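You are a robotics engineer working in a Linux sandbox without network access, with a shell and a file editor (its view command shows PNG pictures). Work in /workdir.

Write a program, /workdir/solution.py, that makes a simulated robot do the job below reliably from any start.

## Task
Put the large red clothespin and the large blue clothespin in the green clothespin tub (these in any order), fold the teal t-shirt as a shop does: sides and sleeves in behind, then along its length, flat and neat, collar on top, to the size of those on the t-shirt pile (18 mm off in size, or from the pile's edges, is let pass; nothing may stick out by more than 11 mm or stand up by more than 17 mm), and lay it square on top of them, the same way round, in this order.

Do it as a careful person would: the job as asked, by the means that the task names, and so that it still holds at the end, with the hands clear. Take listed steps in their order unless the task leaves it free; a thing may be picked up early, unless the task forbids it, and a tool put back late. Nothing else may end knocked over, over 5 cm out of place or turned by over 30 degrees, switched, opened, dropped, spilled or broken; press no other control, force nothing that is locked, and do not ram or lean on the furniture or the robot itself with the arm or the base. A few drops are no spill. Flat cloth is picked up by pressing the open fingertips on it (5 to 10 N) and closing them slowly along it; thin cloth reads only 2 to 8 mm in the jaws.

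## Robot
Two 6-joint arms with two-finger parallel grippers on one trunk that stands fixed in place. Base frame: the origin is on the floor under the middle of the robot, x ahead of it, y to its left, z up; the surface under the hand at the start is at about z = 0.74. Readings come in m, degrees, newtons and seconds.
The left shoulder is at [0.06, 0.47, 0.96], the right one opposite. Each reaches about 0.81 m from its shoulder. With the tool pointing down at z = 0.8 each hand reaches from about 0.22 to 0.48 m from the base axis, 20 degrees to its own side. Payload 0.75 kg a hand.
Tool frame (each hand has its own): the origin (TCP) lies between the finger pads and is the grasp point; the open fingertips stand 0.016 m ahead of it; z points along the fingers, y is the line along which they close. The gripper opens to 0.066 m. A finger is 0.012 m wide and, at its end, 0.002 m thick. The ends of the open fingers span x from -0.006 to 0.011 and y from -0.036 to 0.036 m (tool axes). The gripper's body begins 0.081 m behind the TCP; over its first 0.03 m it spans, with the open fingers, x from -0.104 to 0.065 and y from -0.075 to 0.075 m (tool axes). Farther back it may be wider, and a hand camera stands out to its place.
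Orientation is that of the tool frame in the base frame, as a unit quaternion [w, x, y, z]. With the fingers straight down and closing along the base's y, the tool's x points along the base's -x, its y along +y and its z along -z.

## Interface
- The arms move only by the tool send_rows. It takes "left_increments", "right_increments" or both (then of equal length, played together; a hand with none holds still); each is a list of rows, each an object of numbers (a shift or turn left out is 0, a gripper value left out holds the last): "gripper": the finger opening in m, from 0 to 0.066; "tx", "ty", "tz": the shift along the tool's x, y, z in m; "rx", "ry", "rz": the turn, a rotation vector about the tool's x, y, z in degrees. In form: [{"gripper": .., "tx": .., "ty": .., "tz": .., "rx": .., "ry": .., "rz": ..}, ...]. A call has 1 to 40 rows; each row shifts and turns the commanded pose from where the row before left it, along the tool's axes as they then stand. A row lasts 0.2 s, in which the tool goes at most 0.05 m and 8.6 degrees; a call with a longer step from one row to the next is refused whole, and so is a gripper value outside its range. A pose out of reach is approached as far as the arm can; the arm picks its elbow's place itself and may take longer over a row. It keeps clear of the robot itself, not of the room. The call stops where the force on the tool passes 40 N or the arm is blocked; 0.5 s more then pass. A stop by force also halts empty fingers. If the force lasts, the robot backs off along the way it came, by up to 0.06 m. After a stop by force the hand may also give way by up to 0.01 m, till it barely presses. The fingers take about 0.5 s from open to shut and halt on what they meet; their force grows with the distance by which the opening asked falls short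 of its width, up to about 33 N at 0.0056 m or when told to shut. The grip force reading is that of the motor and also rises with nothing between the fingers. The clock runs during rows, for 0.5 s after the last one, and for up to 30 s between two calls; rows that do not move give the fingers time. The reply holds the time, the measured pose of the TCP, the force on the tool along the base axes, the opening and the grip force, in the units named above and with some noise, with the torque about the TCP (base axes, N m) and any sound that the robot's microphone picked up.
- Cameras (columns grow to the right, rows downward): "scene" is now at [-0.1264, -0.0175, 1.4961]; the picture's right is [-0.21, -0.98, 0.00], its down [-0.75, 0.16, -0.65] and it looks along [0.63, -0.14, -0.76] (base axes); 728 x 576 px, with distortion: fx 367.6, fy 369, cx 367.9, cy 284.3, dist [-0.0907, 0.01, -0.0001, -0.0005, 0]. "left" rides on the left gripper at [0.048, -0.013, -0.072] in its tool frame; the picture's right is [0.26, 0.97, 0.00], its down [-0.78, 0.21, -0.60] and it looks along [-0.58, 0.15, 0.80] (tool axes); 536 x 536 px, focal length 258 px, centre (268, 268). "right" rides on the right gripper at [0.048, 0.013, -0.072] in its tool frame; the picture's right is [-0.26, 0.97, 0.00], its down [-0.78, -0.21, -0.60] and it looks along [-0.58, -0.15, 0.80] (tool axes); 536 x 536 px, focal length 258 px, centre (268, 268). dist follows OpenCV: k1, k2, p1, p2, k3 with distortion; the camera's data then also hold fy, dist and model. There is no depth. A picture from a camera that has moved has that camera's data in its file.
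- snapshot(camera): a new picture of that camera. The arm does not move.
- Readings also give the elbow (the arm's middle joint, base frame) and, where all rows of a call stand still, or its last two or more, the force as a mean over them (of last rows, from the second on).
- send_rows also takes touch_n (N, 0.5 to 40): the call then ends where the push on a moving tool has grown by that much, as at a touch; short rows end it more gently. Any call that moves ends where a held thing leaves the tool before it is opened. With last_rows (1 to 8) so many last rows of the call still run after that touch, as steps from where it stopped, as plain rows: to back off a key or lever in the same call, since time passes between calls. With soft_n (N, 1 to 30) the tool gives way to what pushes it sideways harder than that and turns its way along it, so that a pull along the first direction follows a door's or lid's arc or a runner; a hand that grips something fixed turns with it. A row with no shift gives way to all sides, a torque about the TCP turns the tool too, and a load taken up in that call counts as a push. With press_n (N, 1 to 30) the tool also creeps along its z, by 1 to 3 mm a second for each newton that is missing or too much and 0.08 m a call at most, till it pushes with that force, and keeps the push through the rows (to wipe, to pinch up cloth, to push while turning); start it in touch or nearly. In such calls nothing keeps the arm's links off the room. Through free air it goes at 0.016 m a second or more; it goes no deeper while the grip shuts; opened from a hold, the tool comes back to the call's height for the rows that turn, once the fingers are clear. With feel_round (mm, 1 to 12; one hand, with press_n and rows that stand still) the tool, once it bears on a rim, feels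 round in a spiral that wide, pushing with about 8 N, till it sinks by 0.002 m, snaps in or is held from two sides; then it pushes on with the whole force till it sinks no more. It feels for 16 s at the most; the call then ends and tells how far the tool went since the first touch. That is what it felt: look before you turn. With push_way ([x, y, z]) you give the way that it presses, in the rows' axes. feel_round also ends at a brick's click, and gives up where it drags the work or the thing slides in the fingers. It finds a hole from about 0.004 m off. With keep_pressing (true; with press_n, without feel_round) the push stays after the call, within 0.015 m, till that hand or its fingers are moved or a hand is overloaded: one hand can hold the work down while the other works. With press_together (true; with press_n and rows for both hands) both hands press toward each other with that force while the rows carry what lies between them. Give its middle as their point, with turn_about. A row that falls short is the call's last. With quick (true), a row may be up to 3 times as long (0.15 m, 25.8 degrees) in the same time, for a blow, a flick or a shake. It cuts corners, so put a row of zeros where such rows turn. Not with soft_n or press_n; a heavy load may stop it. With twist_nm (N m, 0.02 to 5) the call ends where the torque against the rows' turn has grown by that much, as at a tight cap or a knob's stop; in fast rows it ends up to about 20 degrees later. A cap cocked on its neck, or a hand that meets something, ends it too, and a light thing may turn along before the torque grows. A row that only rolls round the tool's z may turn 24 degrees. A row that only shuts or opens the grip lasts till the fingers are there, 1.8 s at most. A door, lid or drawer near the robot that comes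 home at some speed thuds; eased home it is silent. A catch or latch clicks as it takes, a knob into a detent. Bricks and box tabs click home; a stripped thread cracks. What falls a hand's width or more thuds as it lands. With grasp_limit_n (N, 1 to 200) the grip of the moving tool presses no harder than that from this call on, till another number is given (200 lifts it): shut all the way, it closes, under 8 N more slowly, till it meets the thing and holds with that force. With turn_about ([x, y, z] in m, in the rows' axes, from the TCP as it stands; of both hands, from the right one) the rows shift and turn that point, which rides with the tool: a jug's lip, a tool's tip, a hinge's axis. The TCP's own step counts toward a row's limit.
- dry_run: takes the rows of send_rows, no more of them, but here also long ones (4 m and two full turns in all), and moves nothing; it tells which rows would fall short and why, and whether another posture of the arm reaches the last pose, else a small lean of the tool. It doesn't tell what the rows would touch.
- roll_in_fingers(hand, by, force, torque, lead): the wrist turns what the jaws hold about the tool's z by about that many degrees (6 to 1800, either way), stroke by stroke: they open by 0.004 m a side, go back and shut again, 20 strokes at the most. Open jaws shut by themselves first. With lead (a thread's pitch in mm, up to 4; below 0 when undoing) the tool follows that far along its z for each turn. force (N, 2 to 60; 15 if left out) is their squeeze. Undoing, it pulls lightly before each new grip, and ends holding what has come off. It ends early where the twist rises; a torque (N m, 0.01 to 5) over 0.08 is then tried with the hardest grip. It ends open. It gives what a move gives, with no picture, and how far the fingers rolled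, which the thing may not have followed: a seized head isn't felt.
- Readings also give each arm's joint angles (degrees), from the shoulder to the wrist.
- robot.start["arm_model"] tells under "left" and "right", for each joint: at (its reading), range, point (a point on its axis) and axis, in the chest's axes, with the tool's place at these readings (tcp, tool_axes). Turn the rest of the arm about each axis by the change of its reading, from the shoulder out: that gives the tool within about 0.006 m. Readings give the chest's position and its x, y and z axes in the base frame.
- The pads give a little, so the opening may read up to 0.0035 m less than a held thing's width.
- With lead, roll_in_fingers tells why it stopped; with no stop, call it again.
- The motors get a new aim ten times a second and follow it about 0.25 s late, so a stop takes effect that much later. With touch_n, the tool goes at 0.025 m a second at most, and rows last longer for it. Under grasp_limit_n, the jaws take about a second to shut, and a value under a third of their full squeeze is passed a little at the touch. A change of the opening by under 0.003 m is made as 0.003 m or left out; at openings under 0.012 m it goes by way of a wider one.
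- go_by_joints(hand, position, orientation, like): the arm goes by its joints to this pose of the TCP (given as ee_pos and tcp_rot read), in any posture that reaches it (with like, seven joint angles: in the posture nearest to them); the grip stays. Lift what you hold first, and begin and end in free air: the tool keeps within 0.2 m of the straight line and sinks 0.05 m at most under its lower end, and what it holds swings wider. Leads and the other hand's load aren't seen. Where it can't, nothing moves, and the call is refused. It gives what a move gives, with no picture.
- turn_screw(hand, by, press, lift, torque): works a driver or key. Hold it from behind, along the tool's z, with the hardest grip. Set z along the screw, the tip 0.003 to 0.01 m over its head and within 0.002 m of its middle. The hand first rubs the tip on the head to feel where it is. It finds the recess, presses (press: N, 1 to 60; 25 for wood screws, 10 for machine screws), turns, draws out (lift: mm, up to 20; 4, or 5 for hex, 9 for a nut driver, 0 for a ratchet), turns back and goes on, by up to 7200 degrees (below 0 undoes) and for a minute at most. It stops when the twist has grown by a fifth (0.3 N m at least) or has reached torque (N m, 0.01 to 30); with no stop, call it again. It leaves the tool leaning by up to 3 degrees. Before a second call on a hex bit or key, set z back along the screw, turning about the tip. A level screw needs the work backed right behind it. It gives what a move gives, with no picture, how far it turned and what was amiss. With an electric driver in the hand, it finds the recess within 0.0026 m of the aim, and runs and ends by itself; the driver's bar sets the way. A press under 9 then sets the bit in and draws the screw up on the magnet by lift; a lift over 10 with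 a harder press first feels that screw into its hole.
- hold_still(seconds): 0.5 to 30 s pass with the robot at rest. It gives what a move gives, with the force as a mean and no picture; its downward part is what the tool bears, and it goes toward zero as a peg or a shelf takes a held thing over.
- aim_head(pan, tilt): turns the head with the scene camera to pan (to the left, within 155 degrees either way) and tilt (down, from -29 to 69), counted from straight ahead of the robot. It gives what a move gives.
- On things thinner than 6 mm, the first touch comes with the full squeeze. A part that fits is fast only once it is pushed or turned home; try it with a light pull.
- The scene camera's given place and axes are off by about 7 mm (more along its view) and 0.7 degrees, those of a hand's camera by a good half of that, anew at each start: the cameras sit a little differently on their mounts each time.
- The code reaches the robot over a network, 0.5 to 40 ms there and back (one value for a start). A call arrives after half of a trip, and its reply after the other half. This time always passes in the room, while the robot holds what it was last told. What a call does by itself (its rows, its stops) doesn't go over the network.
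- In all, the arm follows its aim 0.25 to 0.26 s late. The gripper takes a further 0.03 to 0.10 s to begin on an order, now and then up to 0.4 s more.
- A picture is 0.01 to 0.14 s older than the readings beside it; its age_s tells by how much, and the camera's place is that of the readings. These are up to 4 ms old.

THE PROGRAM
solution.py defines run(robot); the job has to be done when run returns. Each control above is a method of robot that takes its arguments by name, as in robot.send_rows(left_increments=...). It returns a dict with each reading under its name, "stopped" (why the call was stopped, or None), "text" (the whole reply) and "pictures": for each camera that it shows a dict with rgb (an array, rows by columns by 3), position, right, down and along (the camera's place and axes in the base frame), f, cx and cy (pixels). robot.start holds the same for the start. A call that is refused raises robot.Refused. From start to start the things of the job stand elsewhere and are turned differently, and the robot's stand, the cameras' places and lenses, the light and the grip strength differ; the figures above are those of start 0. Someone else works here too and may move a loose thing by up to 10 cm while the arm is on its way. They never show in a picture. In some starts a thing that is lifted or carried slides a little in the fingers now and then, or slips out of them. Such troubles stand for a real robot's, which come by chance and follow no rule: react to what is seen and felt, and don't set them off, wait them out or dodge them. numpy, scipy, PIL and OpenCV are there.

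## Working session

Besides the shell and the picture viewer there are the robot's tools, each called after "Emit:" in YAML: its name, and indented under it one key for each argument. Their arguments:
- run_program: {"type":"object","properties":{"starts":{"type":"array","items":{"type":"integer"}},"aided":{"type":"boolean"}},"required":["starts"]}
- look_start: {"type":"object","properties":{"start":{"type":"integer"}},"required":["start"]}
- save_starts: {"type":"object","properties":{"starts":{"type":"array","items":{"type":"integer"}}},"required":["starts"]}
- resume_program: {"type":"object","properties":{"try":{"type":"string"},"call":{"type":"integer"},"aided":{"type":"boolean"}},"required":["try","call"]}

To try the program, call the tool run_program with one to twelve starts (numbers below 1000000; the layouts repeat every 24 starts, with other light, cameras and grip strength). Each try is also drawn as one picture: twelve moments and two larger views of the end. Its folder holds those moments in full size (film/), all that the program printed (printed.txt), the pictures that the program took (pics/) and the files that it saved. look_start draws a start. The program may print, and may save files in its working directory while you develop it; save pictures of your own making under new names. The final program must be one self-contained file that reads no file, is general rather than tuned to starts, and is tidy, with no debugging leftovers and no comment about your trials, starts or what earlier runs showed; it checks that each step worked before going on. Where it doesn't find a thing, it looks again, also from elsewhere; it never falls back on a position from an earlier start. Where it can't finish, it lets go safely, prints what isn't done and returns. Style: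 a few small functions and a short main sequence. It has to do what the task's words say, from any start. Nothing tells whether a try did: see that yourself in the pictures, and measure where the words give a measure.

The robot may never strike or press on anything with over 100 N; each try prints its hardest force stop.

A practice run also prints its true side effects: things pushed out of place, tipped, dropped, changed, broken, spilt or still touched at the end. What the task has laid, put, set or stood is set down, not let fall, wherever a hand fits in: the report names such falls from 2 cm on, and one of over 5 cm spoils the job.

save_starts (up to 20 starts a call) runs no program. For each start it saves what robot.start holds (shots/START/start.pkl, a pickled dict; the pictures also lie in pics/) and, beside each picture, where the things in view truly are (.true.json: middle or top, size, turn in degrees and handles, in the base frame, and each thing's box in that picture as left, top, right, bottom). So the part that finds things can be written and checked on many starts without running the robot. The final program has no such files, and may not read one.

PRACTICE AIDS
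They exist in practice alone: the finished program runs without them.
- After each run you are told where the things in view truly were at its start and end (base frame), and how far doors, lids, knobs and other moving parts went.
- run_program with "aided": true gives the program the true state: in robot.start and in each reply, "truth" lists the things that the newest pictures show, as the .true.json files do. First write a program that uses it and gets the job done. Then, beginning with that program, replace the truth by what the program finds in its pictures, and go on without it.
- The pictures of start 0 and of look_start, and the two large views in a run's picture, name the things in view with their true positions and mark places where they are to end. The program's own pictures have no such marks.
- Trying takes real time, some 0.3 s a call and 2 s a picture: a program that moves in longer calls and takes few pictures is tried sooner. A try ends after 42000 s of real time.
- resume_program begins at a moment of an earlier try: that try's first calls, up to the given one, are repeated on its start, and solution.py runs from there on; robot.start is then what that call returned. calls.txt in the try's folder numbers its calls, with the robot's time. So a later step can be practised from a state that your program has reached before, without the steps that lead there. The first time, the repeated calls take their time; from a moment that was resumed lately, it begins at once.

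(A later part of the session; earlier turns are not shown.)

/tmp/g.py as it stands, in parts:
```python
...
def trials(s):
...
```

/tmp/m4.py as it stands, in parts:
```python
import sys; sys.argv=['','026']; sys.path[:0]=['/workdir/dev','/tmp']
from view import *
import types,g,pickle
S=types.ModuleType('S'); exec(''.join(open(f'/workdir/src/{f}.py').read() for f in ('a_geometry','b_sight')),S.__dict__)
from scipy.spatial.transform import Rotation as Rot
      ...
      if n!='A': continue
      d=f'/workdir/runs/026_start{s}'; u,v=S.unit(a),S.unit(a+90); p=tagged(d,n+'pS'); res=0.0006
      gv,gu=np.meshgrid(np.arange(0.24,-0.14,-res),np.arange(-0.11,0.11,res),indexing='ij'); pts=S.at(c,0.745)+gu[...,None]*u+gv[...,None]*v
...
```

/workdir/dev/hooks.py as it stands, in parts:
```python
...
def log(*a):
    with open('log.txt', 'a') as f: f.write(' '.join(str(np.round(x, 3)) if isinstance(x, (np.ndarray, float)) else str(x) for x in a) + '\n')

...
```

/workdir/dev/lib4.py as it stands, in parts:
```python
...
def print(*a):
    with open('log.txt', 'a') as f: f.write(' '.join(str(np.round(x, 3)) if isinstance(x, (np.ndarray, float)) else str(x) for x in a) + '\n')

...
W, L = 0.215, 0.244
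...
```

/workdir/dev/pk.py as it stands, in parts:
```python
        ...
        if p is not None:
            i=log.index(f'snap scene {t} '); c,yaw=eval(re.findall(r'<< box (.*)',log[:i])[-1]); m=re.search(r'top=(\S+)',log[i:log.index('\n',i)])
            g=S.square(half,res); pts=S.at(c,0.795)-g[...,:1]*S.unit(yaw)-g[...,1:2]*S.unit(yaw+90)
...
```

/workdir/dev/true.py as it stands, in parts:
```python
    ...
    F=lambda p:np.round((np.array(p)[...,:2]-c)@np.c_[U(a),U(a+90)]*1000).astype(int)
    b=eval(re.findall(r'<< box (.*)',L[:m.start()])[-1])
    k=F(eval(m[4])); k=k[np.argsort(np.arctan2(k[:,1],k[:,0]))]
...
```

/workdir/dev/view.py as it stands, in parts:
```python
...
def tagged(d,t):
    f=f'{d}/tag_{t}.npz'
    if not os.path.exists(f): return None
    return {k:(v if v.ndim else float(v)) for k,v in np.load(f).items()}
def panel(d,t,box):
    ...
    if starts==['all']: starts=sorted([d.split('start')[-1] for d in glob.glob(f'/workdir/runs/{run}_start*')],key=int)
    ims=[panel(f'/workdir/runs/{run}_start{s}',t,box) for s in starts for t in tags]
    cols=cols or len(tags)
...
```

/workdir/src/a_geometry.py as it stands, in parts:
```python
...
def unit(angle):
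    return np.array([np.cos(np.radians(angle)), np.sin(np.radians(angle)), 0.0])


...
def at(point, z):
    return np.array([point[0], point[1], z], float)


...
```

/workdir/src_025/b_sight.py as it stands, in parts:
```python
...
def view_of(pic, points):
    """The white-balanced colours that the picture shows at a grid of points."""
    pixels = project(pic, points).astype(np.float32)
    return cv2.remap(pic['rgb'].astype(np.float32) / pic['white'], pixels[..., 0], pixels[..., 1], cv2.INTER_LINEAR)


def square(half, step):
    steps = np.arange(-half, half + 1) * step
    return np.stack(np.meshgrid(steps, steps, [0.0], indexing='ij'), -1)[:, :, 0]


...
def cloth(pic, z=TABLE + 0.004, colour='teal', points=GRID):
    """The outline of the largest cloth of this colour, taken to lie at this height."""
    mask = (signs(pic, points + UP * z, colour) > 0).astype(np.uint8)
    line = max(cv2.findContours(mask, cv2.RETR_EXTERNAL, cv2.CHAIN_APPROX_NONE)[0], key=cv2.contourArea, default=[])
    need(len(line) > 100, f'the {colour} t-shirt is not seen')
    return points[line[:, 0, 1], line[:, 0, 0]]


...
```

View /tmp/m.png

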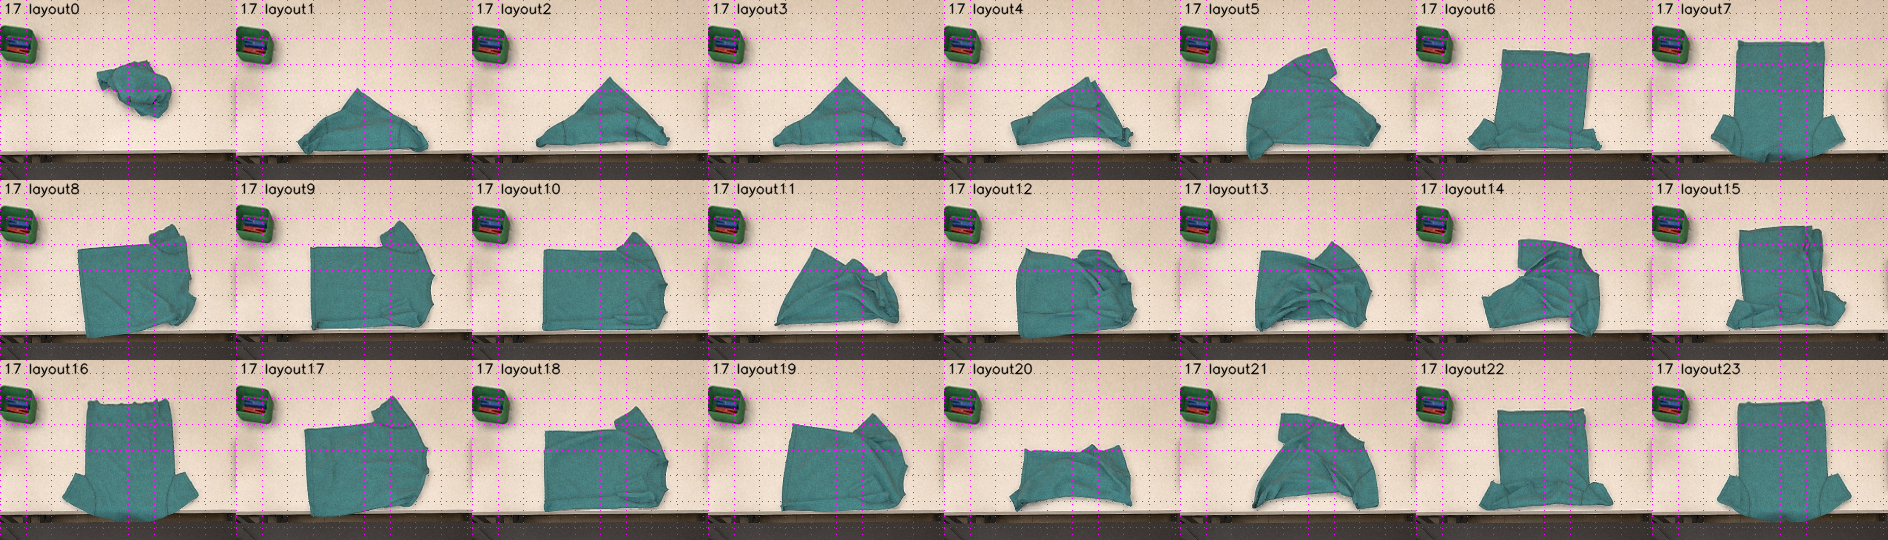

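```bash
cd /workdir && python3 - <<'EOF'
import sys; sys.path.insert(0,'dev')
from view import *
box=[0.15,0.85,-0.42,0.5,0.003,0.745]
rows=[('025',7),('026',7),('024',6),('026',6),('025',17)]
ims=[np.hstack([panel(f'runs/{r}_start{s}',f'layout{i}',box) for i in range(1,7)]) for r,s in rows]
cv2.imwrite('/tmp/m.png',np.vstack(ims))
EOF
for d in 025_start7 026_start7 024_start6 026_start6 025_start17; do echo $d; grep -h '<< hem_angle\|<< fold_lines\|<< front_rib\|^>> pinch' runs/$d/log.txt | head -22 | cut -c1-100 | tail -n +6; done
```

```text
025_start7
>> pinch ['pic', {'left': [0.555, 0.243, 0.0], 'right': [0.607, -0.066, 0.0]}]
<< hem_angle [-180, 0.003]
>> pinch ['pic', {'left': [0.658, 0.15, 0.0], 'right': [0.287, 0.128, 0.0]}]
<< hem_angle [-84, 0.006]
<< fold_lines [[0.414, 0.221, 0.0], -87.41, None]
>> pinch ['pic', {'left': [0.572, 0.207, 0.0], 'right': [0.579, -0.192, 0.0]}]
<< hem_angle [-90, 0.007]
<< fold_lines [[0.405, 0.22, 0.0], -88.469, [0.407, -0.258, 0.0]]
<< front_rib 0.008
>> pinch ['pic', {'left': [0.562, 0.206, 0.0], 'right': [0.562, -0.19, 0.0]}]
<< hem_angle [-93, 0.005]
<< fold_lines [[0.411, 0.208, 0.0], -89.723, [0.397, -0.27, 0.0]]
<< front_rib 0.088
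<< hem_angle [-93, 0.005]
<< fold_lines [[0.411, 0.208, 0.0], -89.723, [0.397, -0.27, 0.0]]
>> pinch ['pic', {'left': [0.493, 0.192, 0.0], 'right': [0.486, -0.245, 0.0]}, {'left': -89.723, 'ri
026_start7
>> pinch ['pic', {'left': [0.569, 0.163, 0.0], 'right': [0.588, -0.147, 0.0]}]
<< hem_angle [-180, 0.003]
>> pinch ['pic', {'left': [0.658, 0.148, 0.0], 'right': [0.287, 0.182, 0.0]}]
<< hem_angle [-87, 0.008]
<< fold_lines [[0.416, 0.239, 0.0], -86.92, [0.451, -0.237, 0.0]]
>> pinch ['pic', {'left': [0.574, 0.221, 0.0], 'right': [0.584, -0.17, 0.0]}]
<< hem_angle [-93, 0.01]
<< fold_lines [[0.402, 0.215, 0.0], -87.698, None]
>> pinch ['pic', {'left': [0.559, 0.19, 0.0], 'right': [0.564, -0.208, 0.0]}]
<< hem_angle [-84, 0.007]
<< fold_lines [[0.392, 0.23, 0.0], -82.859, [0.436, -0.245, 0.0]]
<< front_rib 0.063
<< hem_angle [-84, 0.007]
<< fold_lines [[0.392, 0.23, 0.0], -82.859, [0.436, -0.245, 0.0]]
>> pinch ['pic', {'left': [0.484, 0.227, 0.0], 'right': [0.528, -0.201, 0.0]}, {'left': -82.859, 'ri
>> pinch ['pic', {'left': [0.517, 0.306, 0.0]}, {'left': -78.753, 'right': 101.247}, 0.003]
>> pinch ['pic', {'right': [0.541, 0.013, 0.0]}, {'left': -78.753, 'right': 101.247}, 0.003]
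024_start6
>> pinch ['pic', {'left': [0.533, 0.182, 0.0], 'right': [0.562, -0.133, 0.0]}]
<< hem_angle [-180, 0.003]
>> pinch ['pic', {'left': [0.657, 0.148, 0.0], 'right': [0.286, 0.159, 0.0]}]
<< hem_angle [-84, 0.005]
<< fold_lines [[0.405, 0.233, 0.0], -86.369, None]
>> pinch ['pic', {'left': [0.562, 0.227, 0.0], 'right': [0.577, -0.172, 0.0]}]
<< hem_angle [-90, 0.009]
>> pinch ['pic', {'left': [0.41, 0.199, 0.0], 'right': [0.65, -0.132, 0.0]}]
<< hem_angle [-204, 0.017]
>> pinch ['pic', {'left': [0.634, 0.047, 0.0], 'right': [0.336, -0.207, 0.0]}]
<< hem_angle [-171, 0.003]
>> pinch ['pic', {'left': [0.608, 0.189, 0.0], 'right': [0.641, -0.109, 0.0]}]
<< hem_angle [-180, 0.005]
>> pinch ['pic', {'left': [0.653, 0.143, 0.0], 'right': [0.286, 0.137, 0.0]}]
<< hem_angle [-87, 0.004]
<< fold_lines [[0.403, 0.217, 0.0], -86.474, [0.449, -0.256, 0.0]]
<< front_rib 0.013
026_start6
>> pinch ['pic', {'left': [0.536, 0.195, 0.0], 'right': [0.584, -0.108, 0.0]}]
<< hem_angle [-180, 0.004]
>> pinch ['pic', {'left': [0.653, 0.138, 0.0], 'right': [0.294, 0.181, 0.0]}]
<< hem_angle [-81, 0.005]
<< fold_lines [[0.39, 0.233, 0.0], -79.022, [0.472, -0.238, 0.0]]
<< front_rib 0.092
<< hem_angle [-81, 0.005]
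<< fold_lines [[0.39, 0.233, 0.0], -79.022, [0.472, -0.238, 0.0]]
>> pinch ['pic', {'left': [0.482, 0.233, 0.0], 'right': [0.561, -0.185, 0.0]}, {'left': -79.022, 'ri
>> pinch ['pic', {'left': [0.491, 0.319, 0.0]}, {'left': -76.685, 'right': 103.315}, 0.003]
>> pinch ['pic', {'right': [0.551, 0.012, 0.0]}, {'left': -76.685, 'right': 103.315}, 0.003]
>> pinch ['pic', {'left': [0.5, 0.327, 0.0]}, {'left': -78.028, 'right': 101.972}, 0.003]
>> pinch ['pic', {'right': [0.525, 0.018, 0.0]}, {'left': -78.028, 'right': 101.972}, 0.003]
>> pinch ['pic', {'left': [0.512, 0.322, 0.0]}, {'left': -77.737, 'right': 102.263}, 0.003]
>> pinch ['pic', {'right': [0.536, 0.01, 0.0]}, {'left': -77.737, 'right': 102.263}, 0.003]
>> pinch ['pic', {'left': [0.488, 0.333, 0.0]}, {'left': -77.205, 'right': 102.795}, 0.003]
>> pinch ['pic', {'right': [0.526, -0.004, 0.0]}, {'left': -77.205, 'right': 102.795}, 0.003]
025_start17
<< hem_angle [-180, 0.003]
>> pinch ['pic', {'left': [0.662, 0.156, 0.0], 'right': [0.285, 0.144, 0.0]}]
<< hem_angle [-90, 0.005]
<< fold_lines [[0.428, 0.225, 0.0], -88.738, [0.43, -0.247, 0.0]]
<< front_rib 0.09
<< hem_angle [-90, 0.005]
<< fold_lines [[0.428, 0.225, 0.0], -88.738, [0.43, -0.247, 0.0]]
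>> pinch ['pic', {'left': [0.52, 0.212, 0.0], 'right': [0.528, -0.217, 0.0]}, {'left': -88.738, 'rig
```

View /tmp/m.png

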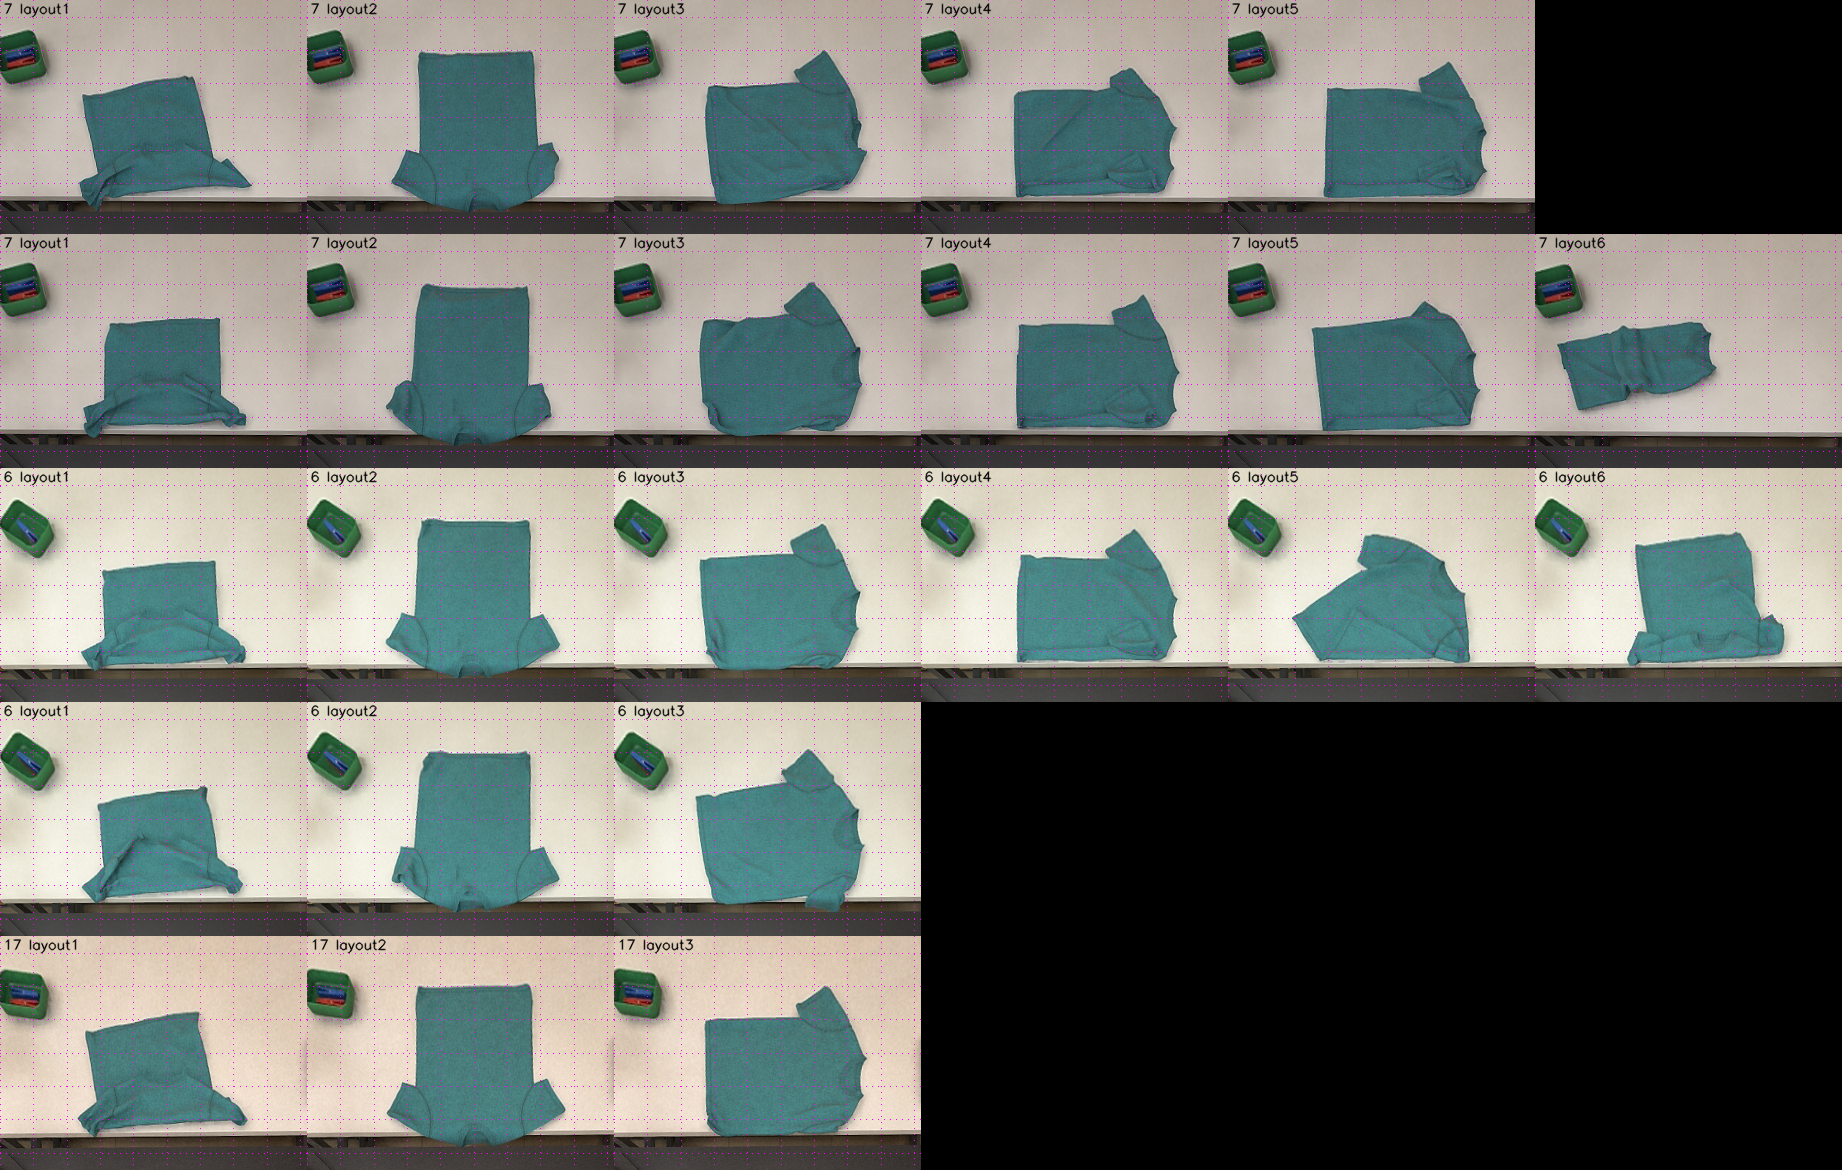

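```bash
cd /workdir && export OMP_NUM_THREADS=1 && cat > /tmp/m5.py <<'EOF'
import sys; sys.argv=['','026']; sys.path[:0]=['/workdir/dev','/tmp']
from m4 import *
def tips_aside(pic,middle,angle,opening):
    cells=S.square(60,0.001)[42:85]
    light=S.view_of(pic,middle+cells[...,:1]*S.UP+cells[...,1:2]*S.unit(angle)).max(2)
    light=np.minimum(light,0.4)
    ridge=(np.minimum(light[:,:-10],light[:,10:])-light[:,5:-5]).clip(0).sum(0)
    ridge=cv2.GaussianBlur(ridge[None],(0,0),2)[0]; n=round(opening*1000)+2
    score=ridge[:-n]+ridge[n:]
    return (score.argmax()-(len(score)-1)/2)/1000,score.max(),light
ims=[]
for s in (0,1,3,4,5,6,7,10,15,16,17,23):
  for n,a,c,st,tr in g.trials(s):
    u,v=S.unit(a),S.unit(a+90); r={}
    for h,o in (('left','right'),('right','left')):
        p=tagged(f'/workdir/runs/026_start{s}',n+'h'+h[0].upper()); t=np.array(st['h'][o]['tip'])/1000; P=S.at(c,0)+u*t[0]+v*t[1]+S.UP*t[2]
        r[h]=tips_aside(p,P,a,0.06); im=cv2.resize((r[h][2][::-1]*600).clip(0,255).astype(np.uint8),None,fx=1.9,fy=1.9); im=cv2.cvtColor(im,cv2.COLOR_GRAY2BGR)
        for k in (-31,31): im[::3,int((60+k+r[h][0]*1000)*1.9)]=(0,0,255)
        cv2.putText(im,f'{s}{n}{h[0]}',(3,12),0,0.45,(0,255,255),1); ims.append(im)
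    print(s,n,'right tips seen %+.0f (%.1f) left tips seen %+.0f (%.1f) du %+.1f'%(r['left'][0]*1000,r['left'][1],r['right'][0]*1000,r['right'][1],(r['right'][0]-r['left'][0])*500))
while len(ims)%8: ims.append(ims[0]*0)
cv2.imwrite('/tmp/m.png',np.vstack([np.hstack(ims[k:k+8]) for k in range(0,len(ims),8)]))
EOF
python3 /tmp/m5.py
cat > /tmp/p1.py <<'EOF'
import sys,re; sys.path.insert(0,'/workdir/dev')
from view import *
import types
S=types.ModuleType('S'); exec(''.join(open(f'/workdir/src/{f}.py').read() for f in ('a_geometry','b_sight')),S.__dict__)
for run in ('025','026'):
  for s in (0,1,3,4,5,6,7,10,15,16,17,23):
    d=f'/workdir/runs/{run}_start{s}'; L=open(d+'/log.txt').read()
    if 'snap scene end0 ' not in L: continue
    i=L.index('snap scene end0 '); c,yaw=eval(re.findall(r'<< box (.*)',L[:i])[-1]); pre=re.findall(r'snap scene (layonpile\d+)',L[:i])[-1]; out=f'{run} {s:2}'
    for t in (pre,'pulled','end0','end1' if run=='025' else 'end2'):
        o=(S.cloth(tagged(d,t),0.799)-S.at(c,0))@S.unit(yaw)*1000; out+=f' | {t[:6]} {np.percentile(o,3):5.0f} {np.percentile(o,92):4.0f} {o.max():4.0f}'
        m=re.findall(r' r \[ ?(\S+) +(\S+) +(\S+?) *\]',L[:L.index(f'snap scene {t} ')])[-1]; m2=re.findall(r' l \[ ?(\S+) +(\S+) +(\S+?) *\]',L[:L.index(f'snap scene {t} ')])[-1]
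        if t in (pre,'pulled'): out+=' hands %4.0f'%(((np.array(m,float)+np.array(m2,float))/2-S.at(c,0))@S.unit(yaw)*1000)
    print(out)
EOF
python3 /tmp/p1.py
```

```text
0 A right tips seen -5 (1.3) left tips seen +10 (3.8) du +7.5
1 A right tips seen +8 (3.2) left tips seen -3 (2.9) du -5.5
1 F right tips seen +8 (2.8) left tips seen -4 (2.3) du -6.0
3 A right tips seen +3 (2.3) left tips seen +3 (2.6) du +0.0
3 B right tips seen +3 (2.8) left tips seen +2 (2.9) du -0.5
3 C right tips seen +3 (1.3) left tips seen +3 (3.7) du +0.0
3 D right tips seen +6 (1.7) left tips seen +3 (2.7) du -1.5
3 F right tips seen +4 (2.0) left tips seen +2 (3.1) du -1.0
4 A right tips seen -14 (0.7) left tips seen +13 (4.1) du +13.5
4 B right tips seen -16 (0.9) left tips seen +17 (5.1) du +16.5
4 C right tips seen -14 (1.0) left tips seen +14 (4.4) du +14.0
5 A right tips seen -7 (2.2) left tips seen -1 (2.2) du +3.0
5 B right tips seen -6 (2.8) left tips seen -2 (2.5) du +2.0
5 F right tips seen -8 (3.9) left tips seen -2 (2.5) du +3.0
6 A right tips seen +6 (2.1) left tips seen -4 (2.0) du -5.0
6 B right tips seen +8 (2.1) left tips seen -6 (2.3) du -7.0
6 C right tips seen +5 (3.0) left tips seen -7 (2.5) du -6.0
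6 D right tips seen +7 (2.0) left tips seen -6 (2.9) du -6.5
6 F right tips seen +7 (3.0) left tips seen -7 (2.9) du -7.0
7 A right tips seen +5 (2.5) left tips seen -4 (2.9) du -4.5
7 B right tips seen +6 (2.0) left tips seen -4 (3.8) du -5.0
10 A right tips seen +3 (2.8) left tips seen +0 (3.3) du -1.5
10 B right tips seen +2 (3.1) left tips seen +0 (3.6) du -1.0
10 C right tips seen +2 (3.1) left tips seen +0 (3.8) du -1.0
10 D right tips seen +2 (3.0) left tips seen +1 (4.1) du -0.5
10 F right tips seen +2 (2.9) left tips seen +0 (4.2) du -1.0
15 A right tips seen -11 (1.0) left tips seen +15 (3.4) du +13.0
15 B right tips seen -10 (0.9) left tips seen +16 (3.7) du +13.0
15 C right tips seen -10 (0.8) left tips seen +15 (4.1) du +12.5
15 F right tips seen -10 (0.8) left tips seen +15 (2.5) du +12.5
16 A right tips seen +4 (3.9) left tips seen -14 (1.0) du -9.0
16 B right tips seen +5 (3.9) left tips seen -15 (1.5) du -10.0
16 F right tips seen +4 (3.4) left tips seen -21 (0.8) du -12.5
17 A right tips seen +13 (2.1) left tips seen -7 (2.5) du -10.0
17 B right tips seen +12 (2.0) left tips seen -8 (2.5) du -10.0
23 A right tips seen -7 (2.9) left tips seen +7 (2.9) du +7.0
23 F right tips seen -7 (2.9) left tips seen +10 (4.1) du +8.5
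025  0 | layonp   -91  122  138 hands  -89 | pulled   -95  120  131 hands  -93 | end0  -111  120  129 | end1  -121  114  123
025  1 | layonp   -96  106  118 hands  -90 | pulled  -100  104  117 hands  -93 | end0  -118  109  118 | end1  -126  105  115
025  3 | layonp   -81  121  129 hands  -93 | pulled   -95  110  123 hands -106 | end0  -121  112  122 | end1  -129  110  119
025  4 | layonp  -103  107  119 hands  -87 | pulled  -107  104  114 hands  -92 | end0  -123  106  110 | end1  -132  104  114
025  5 | layonp   -89  117  130 hands  -91 | pulled   -96  111  128 hands  -97 | end0  -115  115  128 | end1  -128  114  128
025  6 | layonp   -83  122  129 hands  -89 | pulled  -101  111  117 hands -103 | end0  -118  114  117 | end1  -127  107  116
025  7 | layonp   -95  117  129 hands  -91 | pulled  -101  113  126 hands  -94 | end0  -117  116  125 | end1  -128  109  119
025 10 | layonp   -93  107  119 hands  -87 | pulled   -98  103  114 hands  -92 | end0  -118  105  113 | end1  -126  101  107
025 15 | layonp   -98  115  126 hands  -87 | pulled   -97  109  121 hands  -95 | end0  -128  109  121 | end1  -133  103  117
025 16 | layonp   -72  124  136 hands  -93 | pulled   -96  115  127 hands -114 | end0  -114  117  127 | end1  -123  116  126
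025 17 | layonp   -80  125  137 hands  -92 | pulled   -97  113  130 hands -107 | end0  -117  117  130 | end1  -128  112  129
025 23 | layonp   -30  114  125 hands  -89 | pulled   -92   70   79 hands -133 | end0  -159   70   80 | end1  -156   69   79
026  1 | layonp   -96  118  132 hands  -88 | pulled   -97  116  128 hands  -92 | end0  -120  116  128 | end2  -125  116  125
026  3 | layonp   -82  123  132 hands  -89 | pulled   -71  112  126 hands -104 | end0  -120  112  126 | end2  -126  111  125
026  5 | layonp   -93  125  134 hands  -91 | pulled   -94  124  132 hands  -94 | end0  -114  125  133 | end2  -116  125  134
026  6 | layonp   -95  120  131 hands  -95 | pulled   -96  119  131 hands  -96 | end0  -107  122  131 | end2  -114  119  127
026 10 | layonp   -95  115  134 hands  -91 | pulled   -96  115  134 hands  -92 | end0  -124  115  134 | end2  -130  113  133
026 15 | layonp   -65  113  123 hands  -90 | pulled   -96   84   95 hands -120 | end0  -161   83   95 | end2  -162   82   90
026 16 | layonp   -70  114  124 hands  -93 | pulled   -94  109  118 hands -115 | end0  -123  107  112 | end2  -132  107  112
026 23 | layonp   -93  116  125 hands  -90 | pulled   -94  116  122 hands  -92 | end0  -116  115  122 | end2  -117  116  122
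```

View /tmp/m.png

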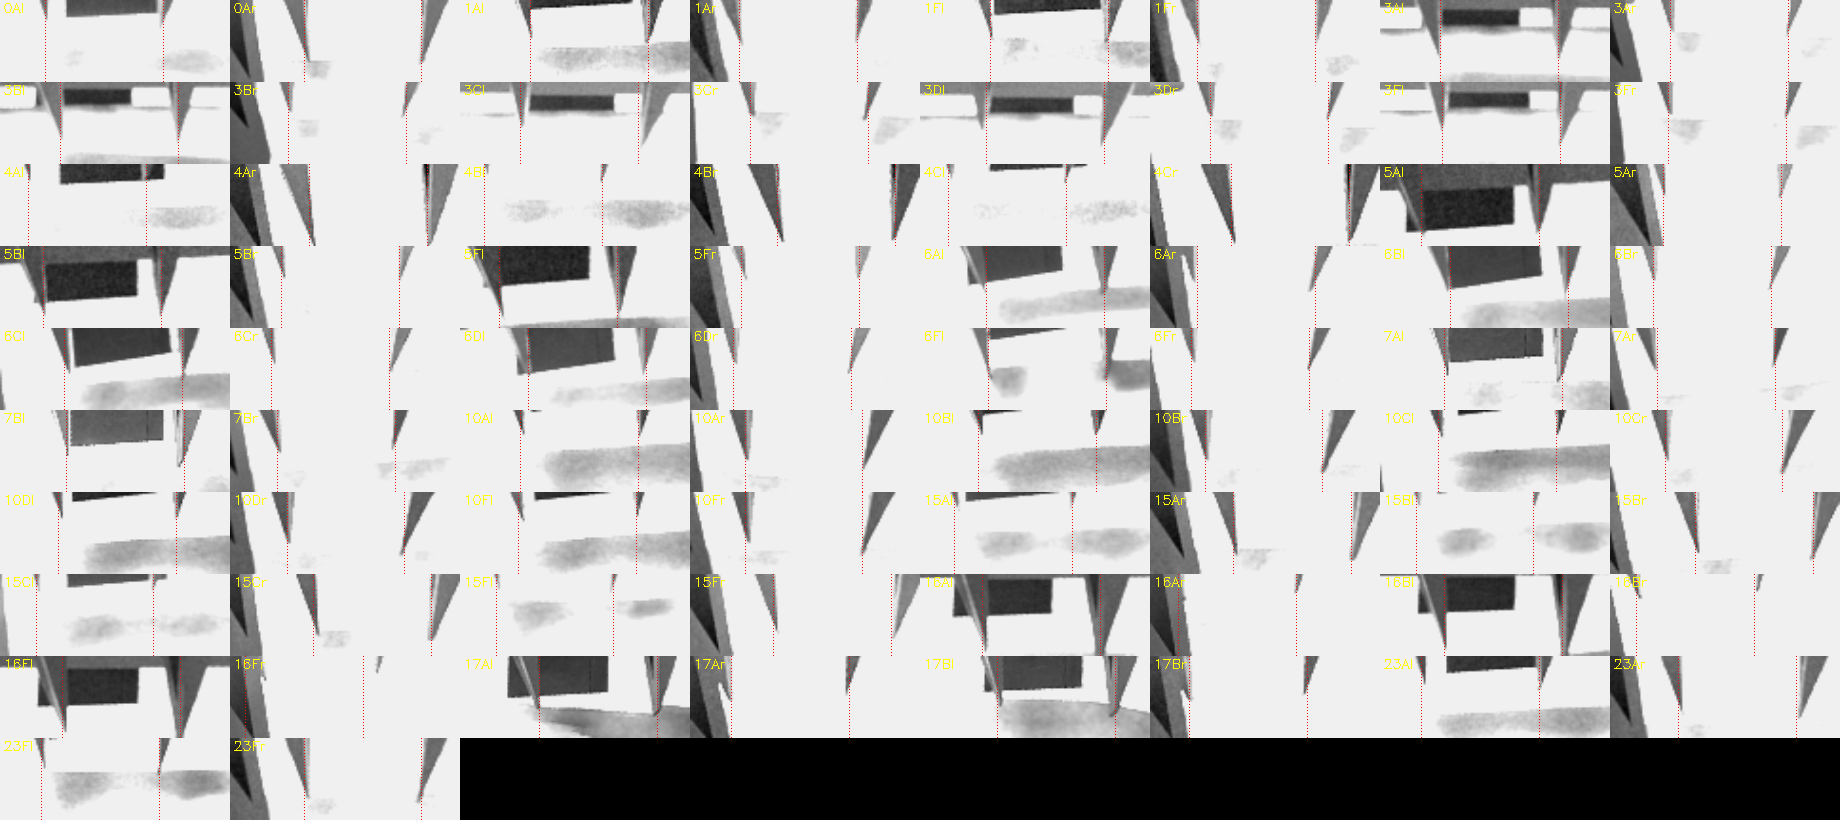

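```bash
cd /workdir && export OMP_NUM_THREADS=1 && sed -i 's/\[42:85\]/[38:103]/' /tmp/m5.py && python3 /tmp/m5.py | awk '{printf "%s%s %s/%s%s%s du %s; ", $1,$2,$6,$11,$7,$12,$14}'; echo; for s in 1 3 5 6 10 15 16 23; do echo == $s; grep -h '>> push_pile\|<< box' runs/026_start$s/log.txt | cut -c1-130; grep PILE runs/026_start$s/log.txt | sed -n '1p;$p' | cut -c1-200; done; ls runs/026_start17 | grep -i 'fold\|As' | tr '\n' ' '; python3 dev/view.py 026 17 layout25,foldsides0,foldsides1,As 0.15 0.75 -0.35 0.5 0.002
```

```text
0A -6/+10(2.8)(4.2) du +8.0; 1A +8/-3(3.5)(2.9) du -5.5; 1F +8/-4(3.0)(2.4) du -6.0; 3A +1/+3(2.6)(2.9) du +1.0; 3B +2/+2(2.9)(3.3) du +0.0; 3C +7/+3(2.2)(4.0) du -2.0; 3D +7/+3(2.1)(3.0) du -2.0; 3F +4/+2(2.6)(3.3) du -1.0; 4A -16/+12(2.2)(6.1) du +14.0; 4B -15/+17(2.8)(6.0) du +16.0; 4C -14/+13(2.5)(5.8) du +13.5; 5A -7/-1(2.3)(2.9) du +3.0; 5B -6/-2(2.9)(2.9) du +2.0; 5F -8/-3(4.0)(3.3) du +2.5; 6A +6/-4(2.2)(2.0) du -5.0; 6B +8/-7(2.2)(2.5) du -7.5; 6C +5/-7(3.1)(2.8) du -6.0; 6D +7/-7(2.1)(3.2) du -7.0; 6F +8/-7(3.2)(3.0) du -7.5; 7A +5/-3(2.8)(3.1) du -4.0; 7B +4/-4(2.5)(3.9) du -4.0; 10A +3/+0(3.9)(3.3) du -1.5; 10B +2/+0(3.5)(3.6) du -1.0; 10C +2/+0(4.0)(3.8) du -1.0; 10D +2/+0(4.0)(4.1) du -1.0; 10F +2/+0(3.7)(4.2) du -1.0; 15A -12/+15(2.6)(3.6) du +13.5; 15B -10/+16(2.7)(3.9) du +13.0; 15C -11/+15(2.4)(4.8) du +13.0; 15F -10/+17(3.8)(2.7) du +13.5; 16A +3/-12(4.2)(2.4) du -7.5; 16B +4/-13(4.8)(2.5) du -8.5; 16F +3/-12(4.0)(1.9) du -7.5; 17A +11/-7(2.5)(2.9) du -9.0; 17B +11/-8(2.5)(2.9) du -9.5; 23A -7/+7(4.0)(3.0) du +7.0; 23F -6/+10(3.6)(4.2) du +8.0; 
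== 1
<< box [[0.502, -0.551, 0.0], 31.866]
>> push_pile [[[0.502, -0.551, 0.0], 31.866], [[0.441, -0.383, 0.0], 7.796], 15, 0.003]
<< box [[0.446, -0.394, 0.0], 12.171]
>> push_pile [[[0.446, -0.394, 0.0], 12.171], [[0.408, -0.226, 0.0], 17], 15, 0.003]
<< box [[0.404, -0.232, 0.0], 16.699]
>> push_pile [[[0.404, -0.232, 0.0], 16.699], [[0.444, -0.403, 0.0], 9.906], 22, 0.011]
<< box [[0.444, -0.401, 0.0], 8.13]
>> push_pile [[[0.444, -0.401, 0.0], 8.13], [[0.502, -0.551, 0.0], 31.866], 22, 0.011]
<< box [[0.506, -0.548, 0.0], 29.134]
   PILE init0 {'orange': [[0.503, -0.539, 0.771], -59.0, 0, [0.761, 0.781]], 'yellow': [[0.509, -0.53, 0.75], -61.0, 0, [0.738, 0.762]]}
   PILE seepile5 {'orange': [[0.507, -0.544, 0.771], -65.0, 0, [0.761, 0.781]], 'yellow': [[0.515, -0.54, 0.75], -65.0, 0, [0.738, 0.762]]}
== 3
<< box [[0.421, -0.513, 0.0], 13.241]
>> push_pile [[[0.421, -0.513, 0.0], 13.241], [[0.417, -0.341, 0.0], -10.432], 15, 0.003]
<< box [[0.403, -0.336, 0.0], 1.061]
>> push_pile [[[0.403, -0.336, 0.0], 1.061], [[0.408, -0.2, 0.0], 17], 15, 0.003]
<< box [[0.395, -0.215, 0.0], 23.963]
>> push_pile [[[0.395, -0.215, 0.0], 23.963], [[0.417, -0.377, 0.0], -8.644], 22, 0.011]
<< box [[0.422, -0.383, 0.0], -11.611]
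>> push_pile [[[0.422, -0.383, 0.0], -11.611], [[0.421, -0.513, 0.0], 13.241], 22, 0.011]
<< box [[0.428, -0.513, 0.0], 11.004]
   PILE init0 {'orange': [[0.424, -0.512, 0.771], -78.0, 0, [0.761, 0.781]], 'yellow': [[0.435, -0.499, 0.75], -80.0, 0, [0.738, 0.762]]}
   PILE seepile5 {'orange': [[0.426, -0.517, 0.771], -76.0, 0, [0.761, 0.781]], 'yellow': [[0.439, -0.508, 0.75], -78.0, 0, [0.738, 0.762]]}
== 5
<< box [[0.494, -0.491, 0.0], 9.819]
>> push_pile [[[0.494, -0.491, 0.0], 9.819], [[0.453, -0.353, 0.0], 23.022], 15, 0.003]
<< box [[0.448, -0.363, 0.0], 27.051]
>> push_pile [[[0.448, -0.363, 0.0], 27.051], [[0.408, -0.23, 0.0], 17], 15, 0.003]
<< box [[0.397, -0.238, 0.0], 23.962]
>> push_pile [[[0.397, -0.238, 0.0], 23.962], [[0.454, -0.364, 0.0], 25.2], 22, 0.011]
<< box [[0.461, -0.349, 0.0], 24.624]
>> push_pile [[[0.461, -0.349, 0.0], 24.624], [[0.494, -0.491, 0.0], 9.819], 22, 0.011]
<< box [[0.498, -0.477, 0.0], 10.408]
   PILE init0 {'orange': [[0.502, -0.489, 0.771], -81.0, 0, [0.761, 0.781]], 'yellow': [[0.513, -0.476, 0.75], -83.0, 0, [0.738, 0.762]]}
   PILE seepile5 {'orange': [[0.494, -0.49, 0.771], -83.0, 0, [0.761, 0.781]], 'yellow': [[0.506, -0.484, 0.75], -83.0, 0, [0.738, 0.762]]}
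== 6
<< box [[0.529, -0.587, 0.0], 22.62]
>> push_pile [[[0.529, -0.587, 0.0], 22.62], [[0.461, -0.39, 0.0], 15.673], 15, 0.003]
<< box [[0.466, -0.401, 0.0], 19.134]
>> push_pile [[[0.466, -0.401, 0.0], 19.134], [[0.435, -0.3, 0.0], 15.548], 15, 0.003]
<< box [[0.435, -0.309, 0.0], 17.745]
>> push_pile [[[0.435, -0.309, 0.0], 17.745], [[0.408, -0.208, 0.0], 17], 15, 0.003]
<< box [[0.403, -0.212, 0.0], 19.134]
>> push_pile [[[0.403, -0.212, 0.0], 19.134], [[0.466, -0.408, 0.0], 16.344], 22, 0.011]
<< box [[0.472, -0.392, 0.0], 12.2]
>> push_pile [[[0.472, -0.392, 0.0], 12.2], [[0.498, -0.496, 0.0], 15.259], 22, 0.011]
<< box [[0.494, -0.477, 0.0], 10.923]
>> push_pile [[[0.494, -0.477, 0.0], 10.923], [[0.529, -0.587, 0.0], 22.62], 22, 0.011]
<< box [[0.527, -0.58, 0.0], 18.712]
   PILE init0 {'orange': [[0.531, -0.591, 0.771], -68.0, 0, [0.761, 0.781]], 'yellow': [[0.539, -0.58, 0.75], -70.0, 0, [0.738, 0.762]]}
   PILE seepile7 {'orange': [[0.522, -0.592, 0.771], -70.0, 0, [0.761, 0.781]], 'yellow': [[0.529, -0.584, 0.75], -73.0, 0, [0.738, 0.762]]}
== 10
<< box [[0.376, -0.464, 0.0], 18.435]
>> push_pile [[[0.376, -0.464, 0.0], 18.435], [[0.392, -0.334, 0.0], -33.0], 15, 0.003]
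<< box [[0.395, -0.338, 0.0], -26.565]
>> push_pile [[[0.395, -0.338, 0.0], -26.565], [[0.408, -0.226, 0.0], 17], 15, 0.003]
<< box [[0.4, -0.223, 0.0], 14.349]
>> push_pile [[[0.4, -0.223, 0.0], 14.349], [[0.384, -0.354, 0.0], -27.625], 22, 0.011]
<< box [[0.375, -0.358, 0.0], -37.03]
>> push_pile [[[0.375, -0.358, 0.0], -37.03], [[0.376, -0.464, 0.0], 18.435], 22, 0.011]
<< box [[0.364, -0.467, 0.0], 8.673]
   PILE init0 {'orange': [[0.388, -0.455, 0.771], -71.0, 0, [0.761, 0.781]], 'yellow': [[0.397, -0.442, 0.75], -74.0, 0, [0.738, 0.762]]}
   PILE seepile5 {'orange': [[0.372, -0.46, 0.771], -77.0, 0, [0.761, 0.781]], 'yellow': [[0.382, -0.453, 0.75], -77.0, 0, [0.738, 0.762]]}
== 15
<< box [[0.402, -0.494, 0.0], 17.021]
>> push_pile [[[0.402, -0.494, 0.0], 17.021], [[0.406, -0.343, 0.0], -19.32], 15, 0.003]
<< box [[0.415, -0.358, 0.0], -10.176]
>> push_pile [[[0.415, -0.358, 0.0], -10.176], [[0.408, -0.22, 0.0], 17], 15, 0.003]
<< box [[0.399, -0.228, 0.0], 17.592]
>> push_pile [[[0.399, -0.228, 0.0], 17.592], [[0.401, -0.374, 0.0], -15.882], 22, 0.011]
<< box [[0.367, -0.371, 0.0], -19.026]
>> push_pile [[[0.367, -0.371, 0.0], -19.026], [[0.402, -0.494, 0.0], 17.021], 22, 0.011]
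<< box [[0.383, -0.506, 0.0], 15.422]
   PILE init0 {'orange': [[0.399, -0.475, 0.771], -74.0, 0, [0.761, 0.781]], 'yellow': [[0.409, -0.462, 0.75], -77.0, 0, [0.738, 0.762]]}
   PILE seepile5 {'orange': [[0.4, -0.484, 0.771], -74.0, 0, [0.761, 0.781]], 'yellow': [[0.41, -0.477, 0.75], -73.0, 0, [0.738, 0.762]]}
== 16
<< box [[0.388, -0.54, 0.0], 6.71]
>> push_pile [[[0.388, -0.54, 0.0], 6.71], [[0.407, -0.364, 0.0], -19.047], 15, 0.003]
<< box [[0.406, -0.359, 0.0], -15.642]
>> push_pile [[[0.406, -0.359, 0.0], -15.642], [[0.408, -0.218, 0.0], 17], 15, 0.003]
<< box [[0.417, -0.228, 0.0], 15.255]
>> push_pile [[[0.417, -0.228, 0.0], 15.255], [[0.407, -0.399, 0.0], -21.588], 22, 0.011]
<< box [[0.393, -0.395, 0.0], -30.379]
>> push_pile [[[0.393, -0.395, 0.0], -30.379], [[0.388, -0.54, 0.0], 6.71], 22, 0.011]
<< box [[0.373, -0.544, 0.0], -1.169]
   PILE init0 {'orange': [[0.381, -0.544, 0.771], -84.0, 0, [0.761, 0.781]], 'yellow': [[0.394, -0.535, 0.75], -87.0, 0, [0.738, 0.762]]}
   PILE seepile5 {'orange': [[0.368, -0.549, 0.771], -93.0, 0, [0.761, 0.781]], 'yellow': [[0.379, -0.549, 0.75], -90.0, 0, [0.738, 0.762]]}
== 23
<< box [[0.49, -0.497, 0.0], 3.122]
>> push_pile [[[0.49, -0.497, 0.0], 3.122], [[0.456, -0.343, 0.0], 21.94], 15, 0.003]
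<< box [[0.444, -0.353, 0.0], 25.346]
>> push_pile [[[0.444, -0.353, 0.0], 25.346], [[0.408, -0.21, 0.0], 17], 15, 0.003]
<< box [[0.397, -0.221, 0.0], 24.179]
>> push_pile [[[0.397, -0.221, 0.0], 24.179], [[0.459, -0.359, 0.0], 23.494], 22, 0.011]
<< box [[0.459, -0.347, 0.0], 22.416]
>> push_pile [[[0.459, -0.347, 0.0], 22.416], [[0.49, -0.497, 0.0], 3.122], 22, 0.011]
<< box [[0.49, -0.487, 0.0], 2.545]
   PILE init0 {'orange': [[0.492, -0.496, 0.771], -88.0, 0, [0.761, 0.781]], 'yellow': [[0.5, -0.491, 0.75], -91.0, 0, [0.738, 0.762]]}
   PILE seepile5 {'orange': [[0.484, -0.501, 0.771], -89.0, 0, [0.761, 0.781]], 'yellow': [[0.494, -0.501, 0.75], -90.0, 0, [0.738, 0.762]]}
tag_As.npz tag_foldsides0.npz tag_foldsides1.npz tag_foldsides2.npz tag_foldsides3.npz tag_foldsides4.npz tag_foldsides5.npz tag_takefarfoldL0.npz tag_takefarfoldL1.npz tag_takefarfoldL2.npz tag_takefarfoldR0.npz tag_takefarfoldR1.npz tag_takefarfoldR2.npz 
```

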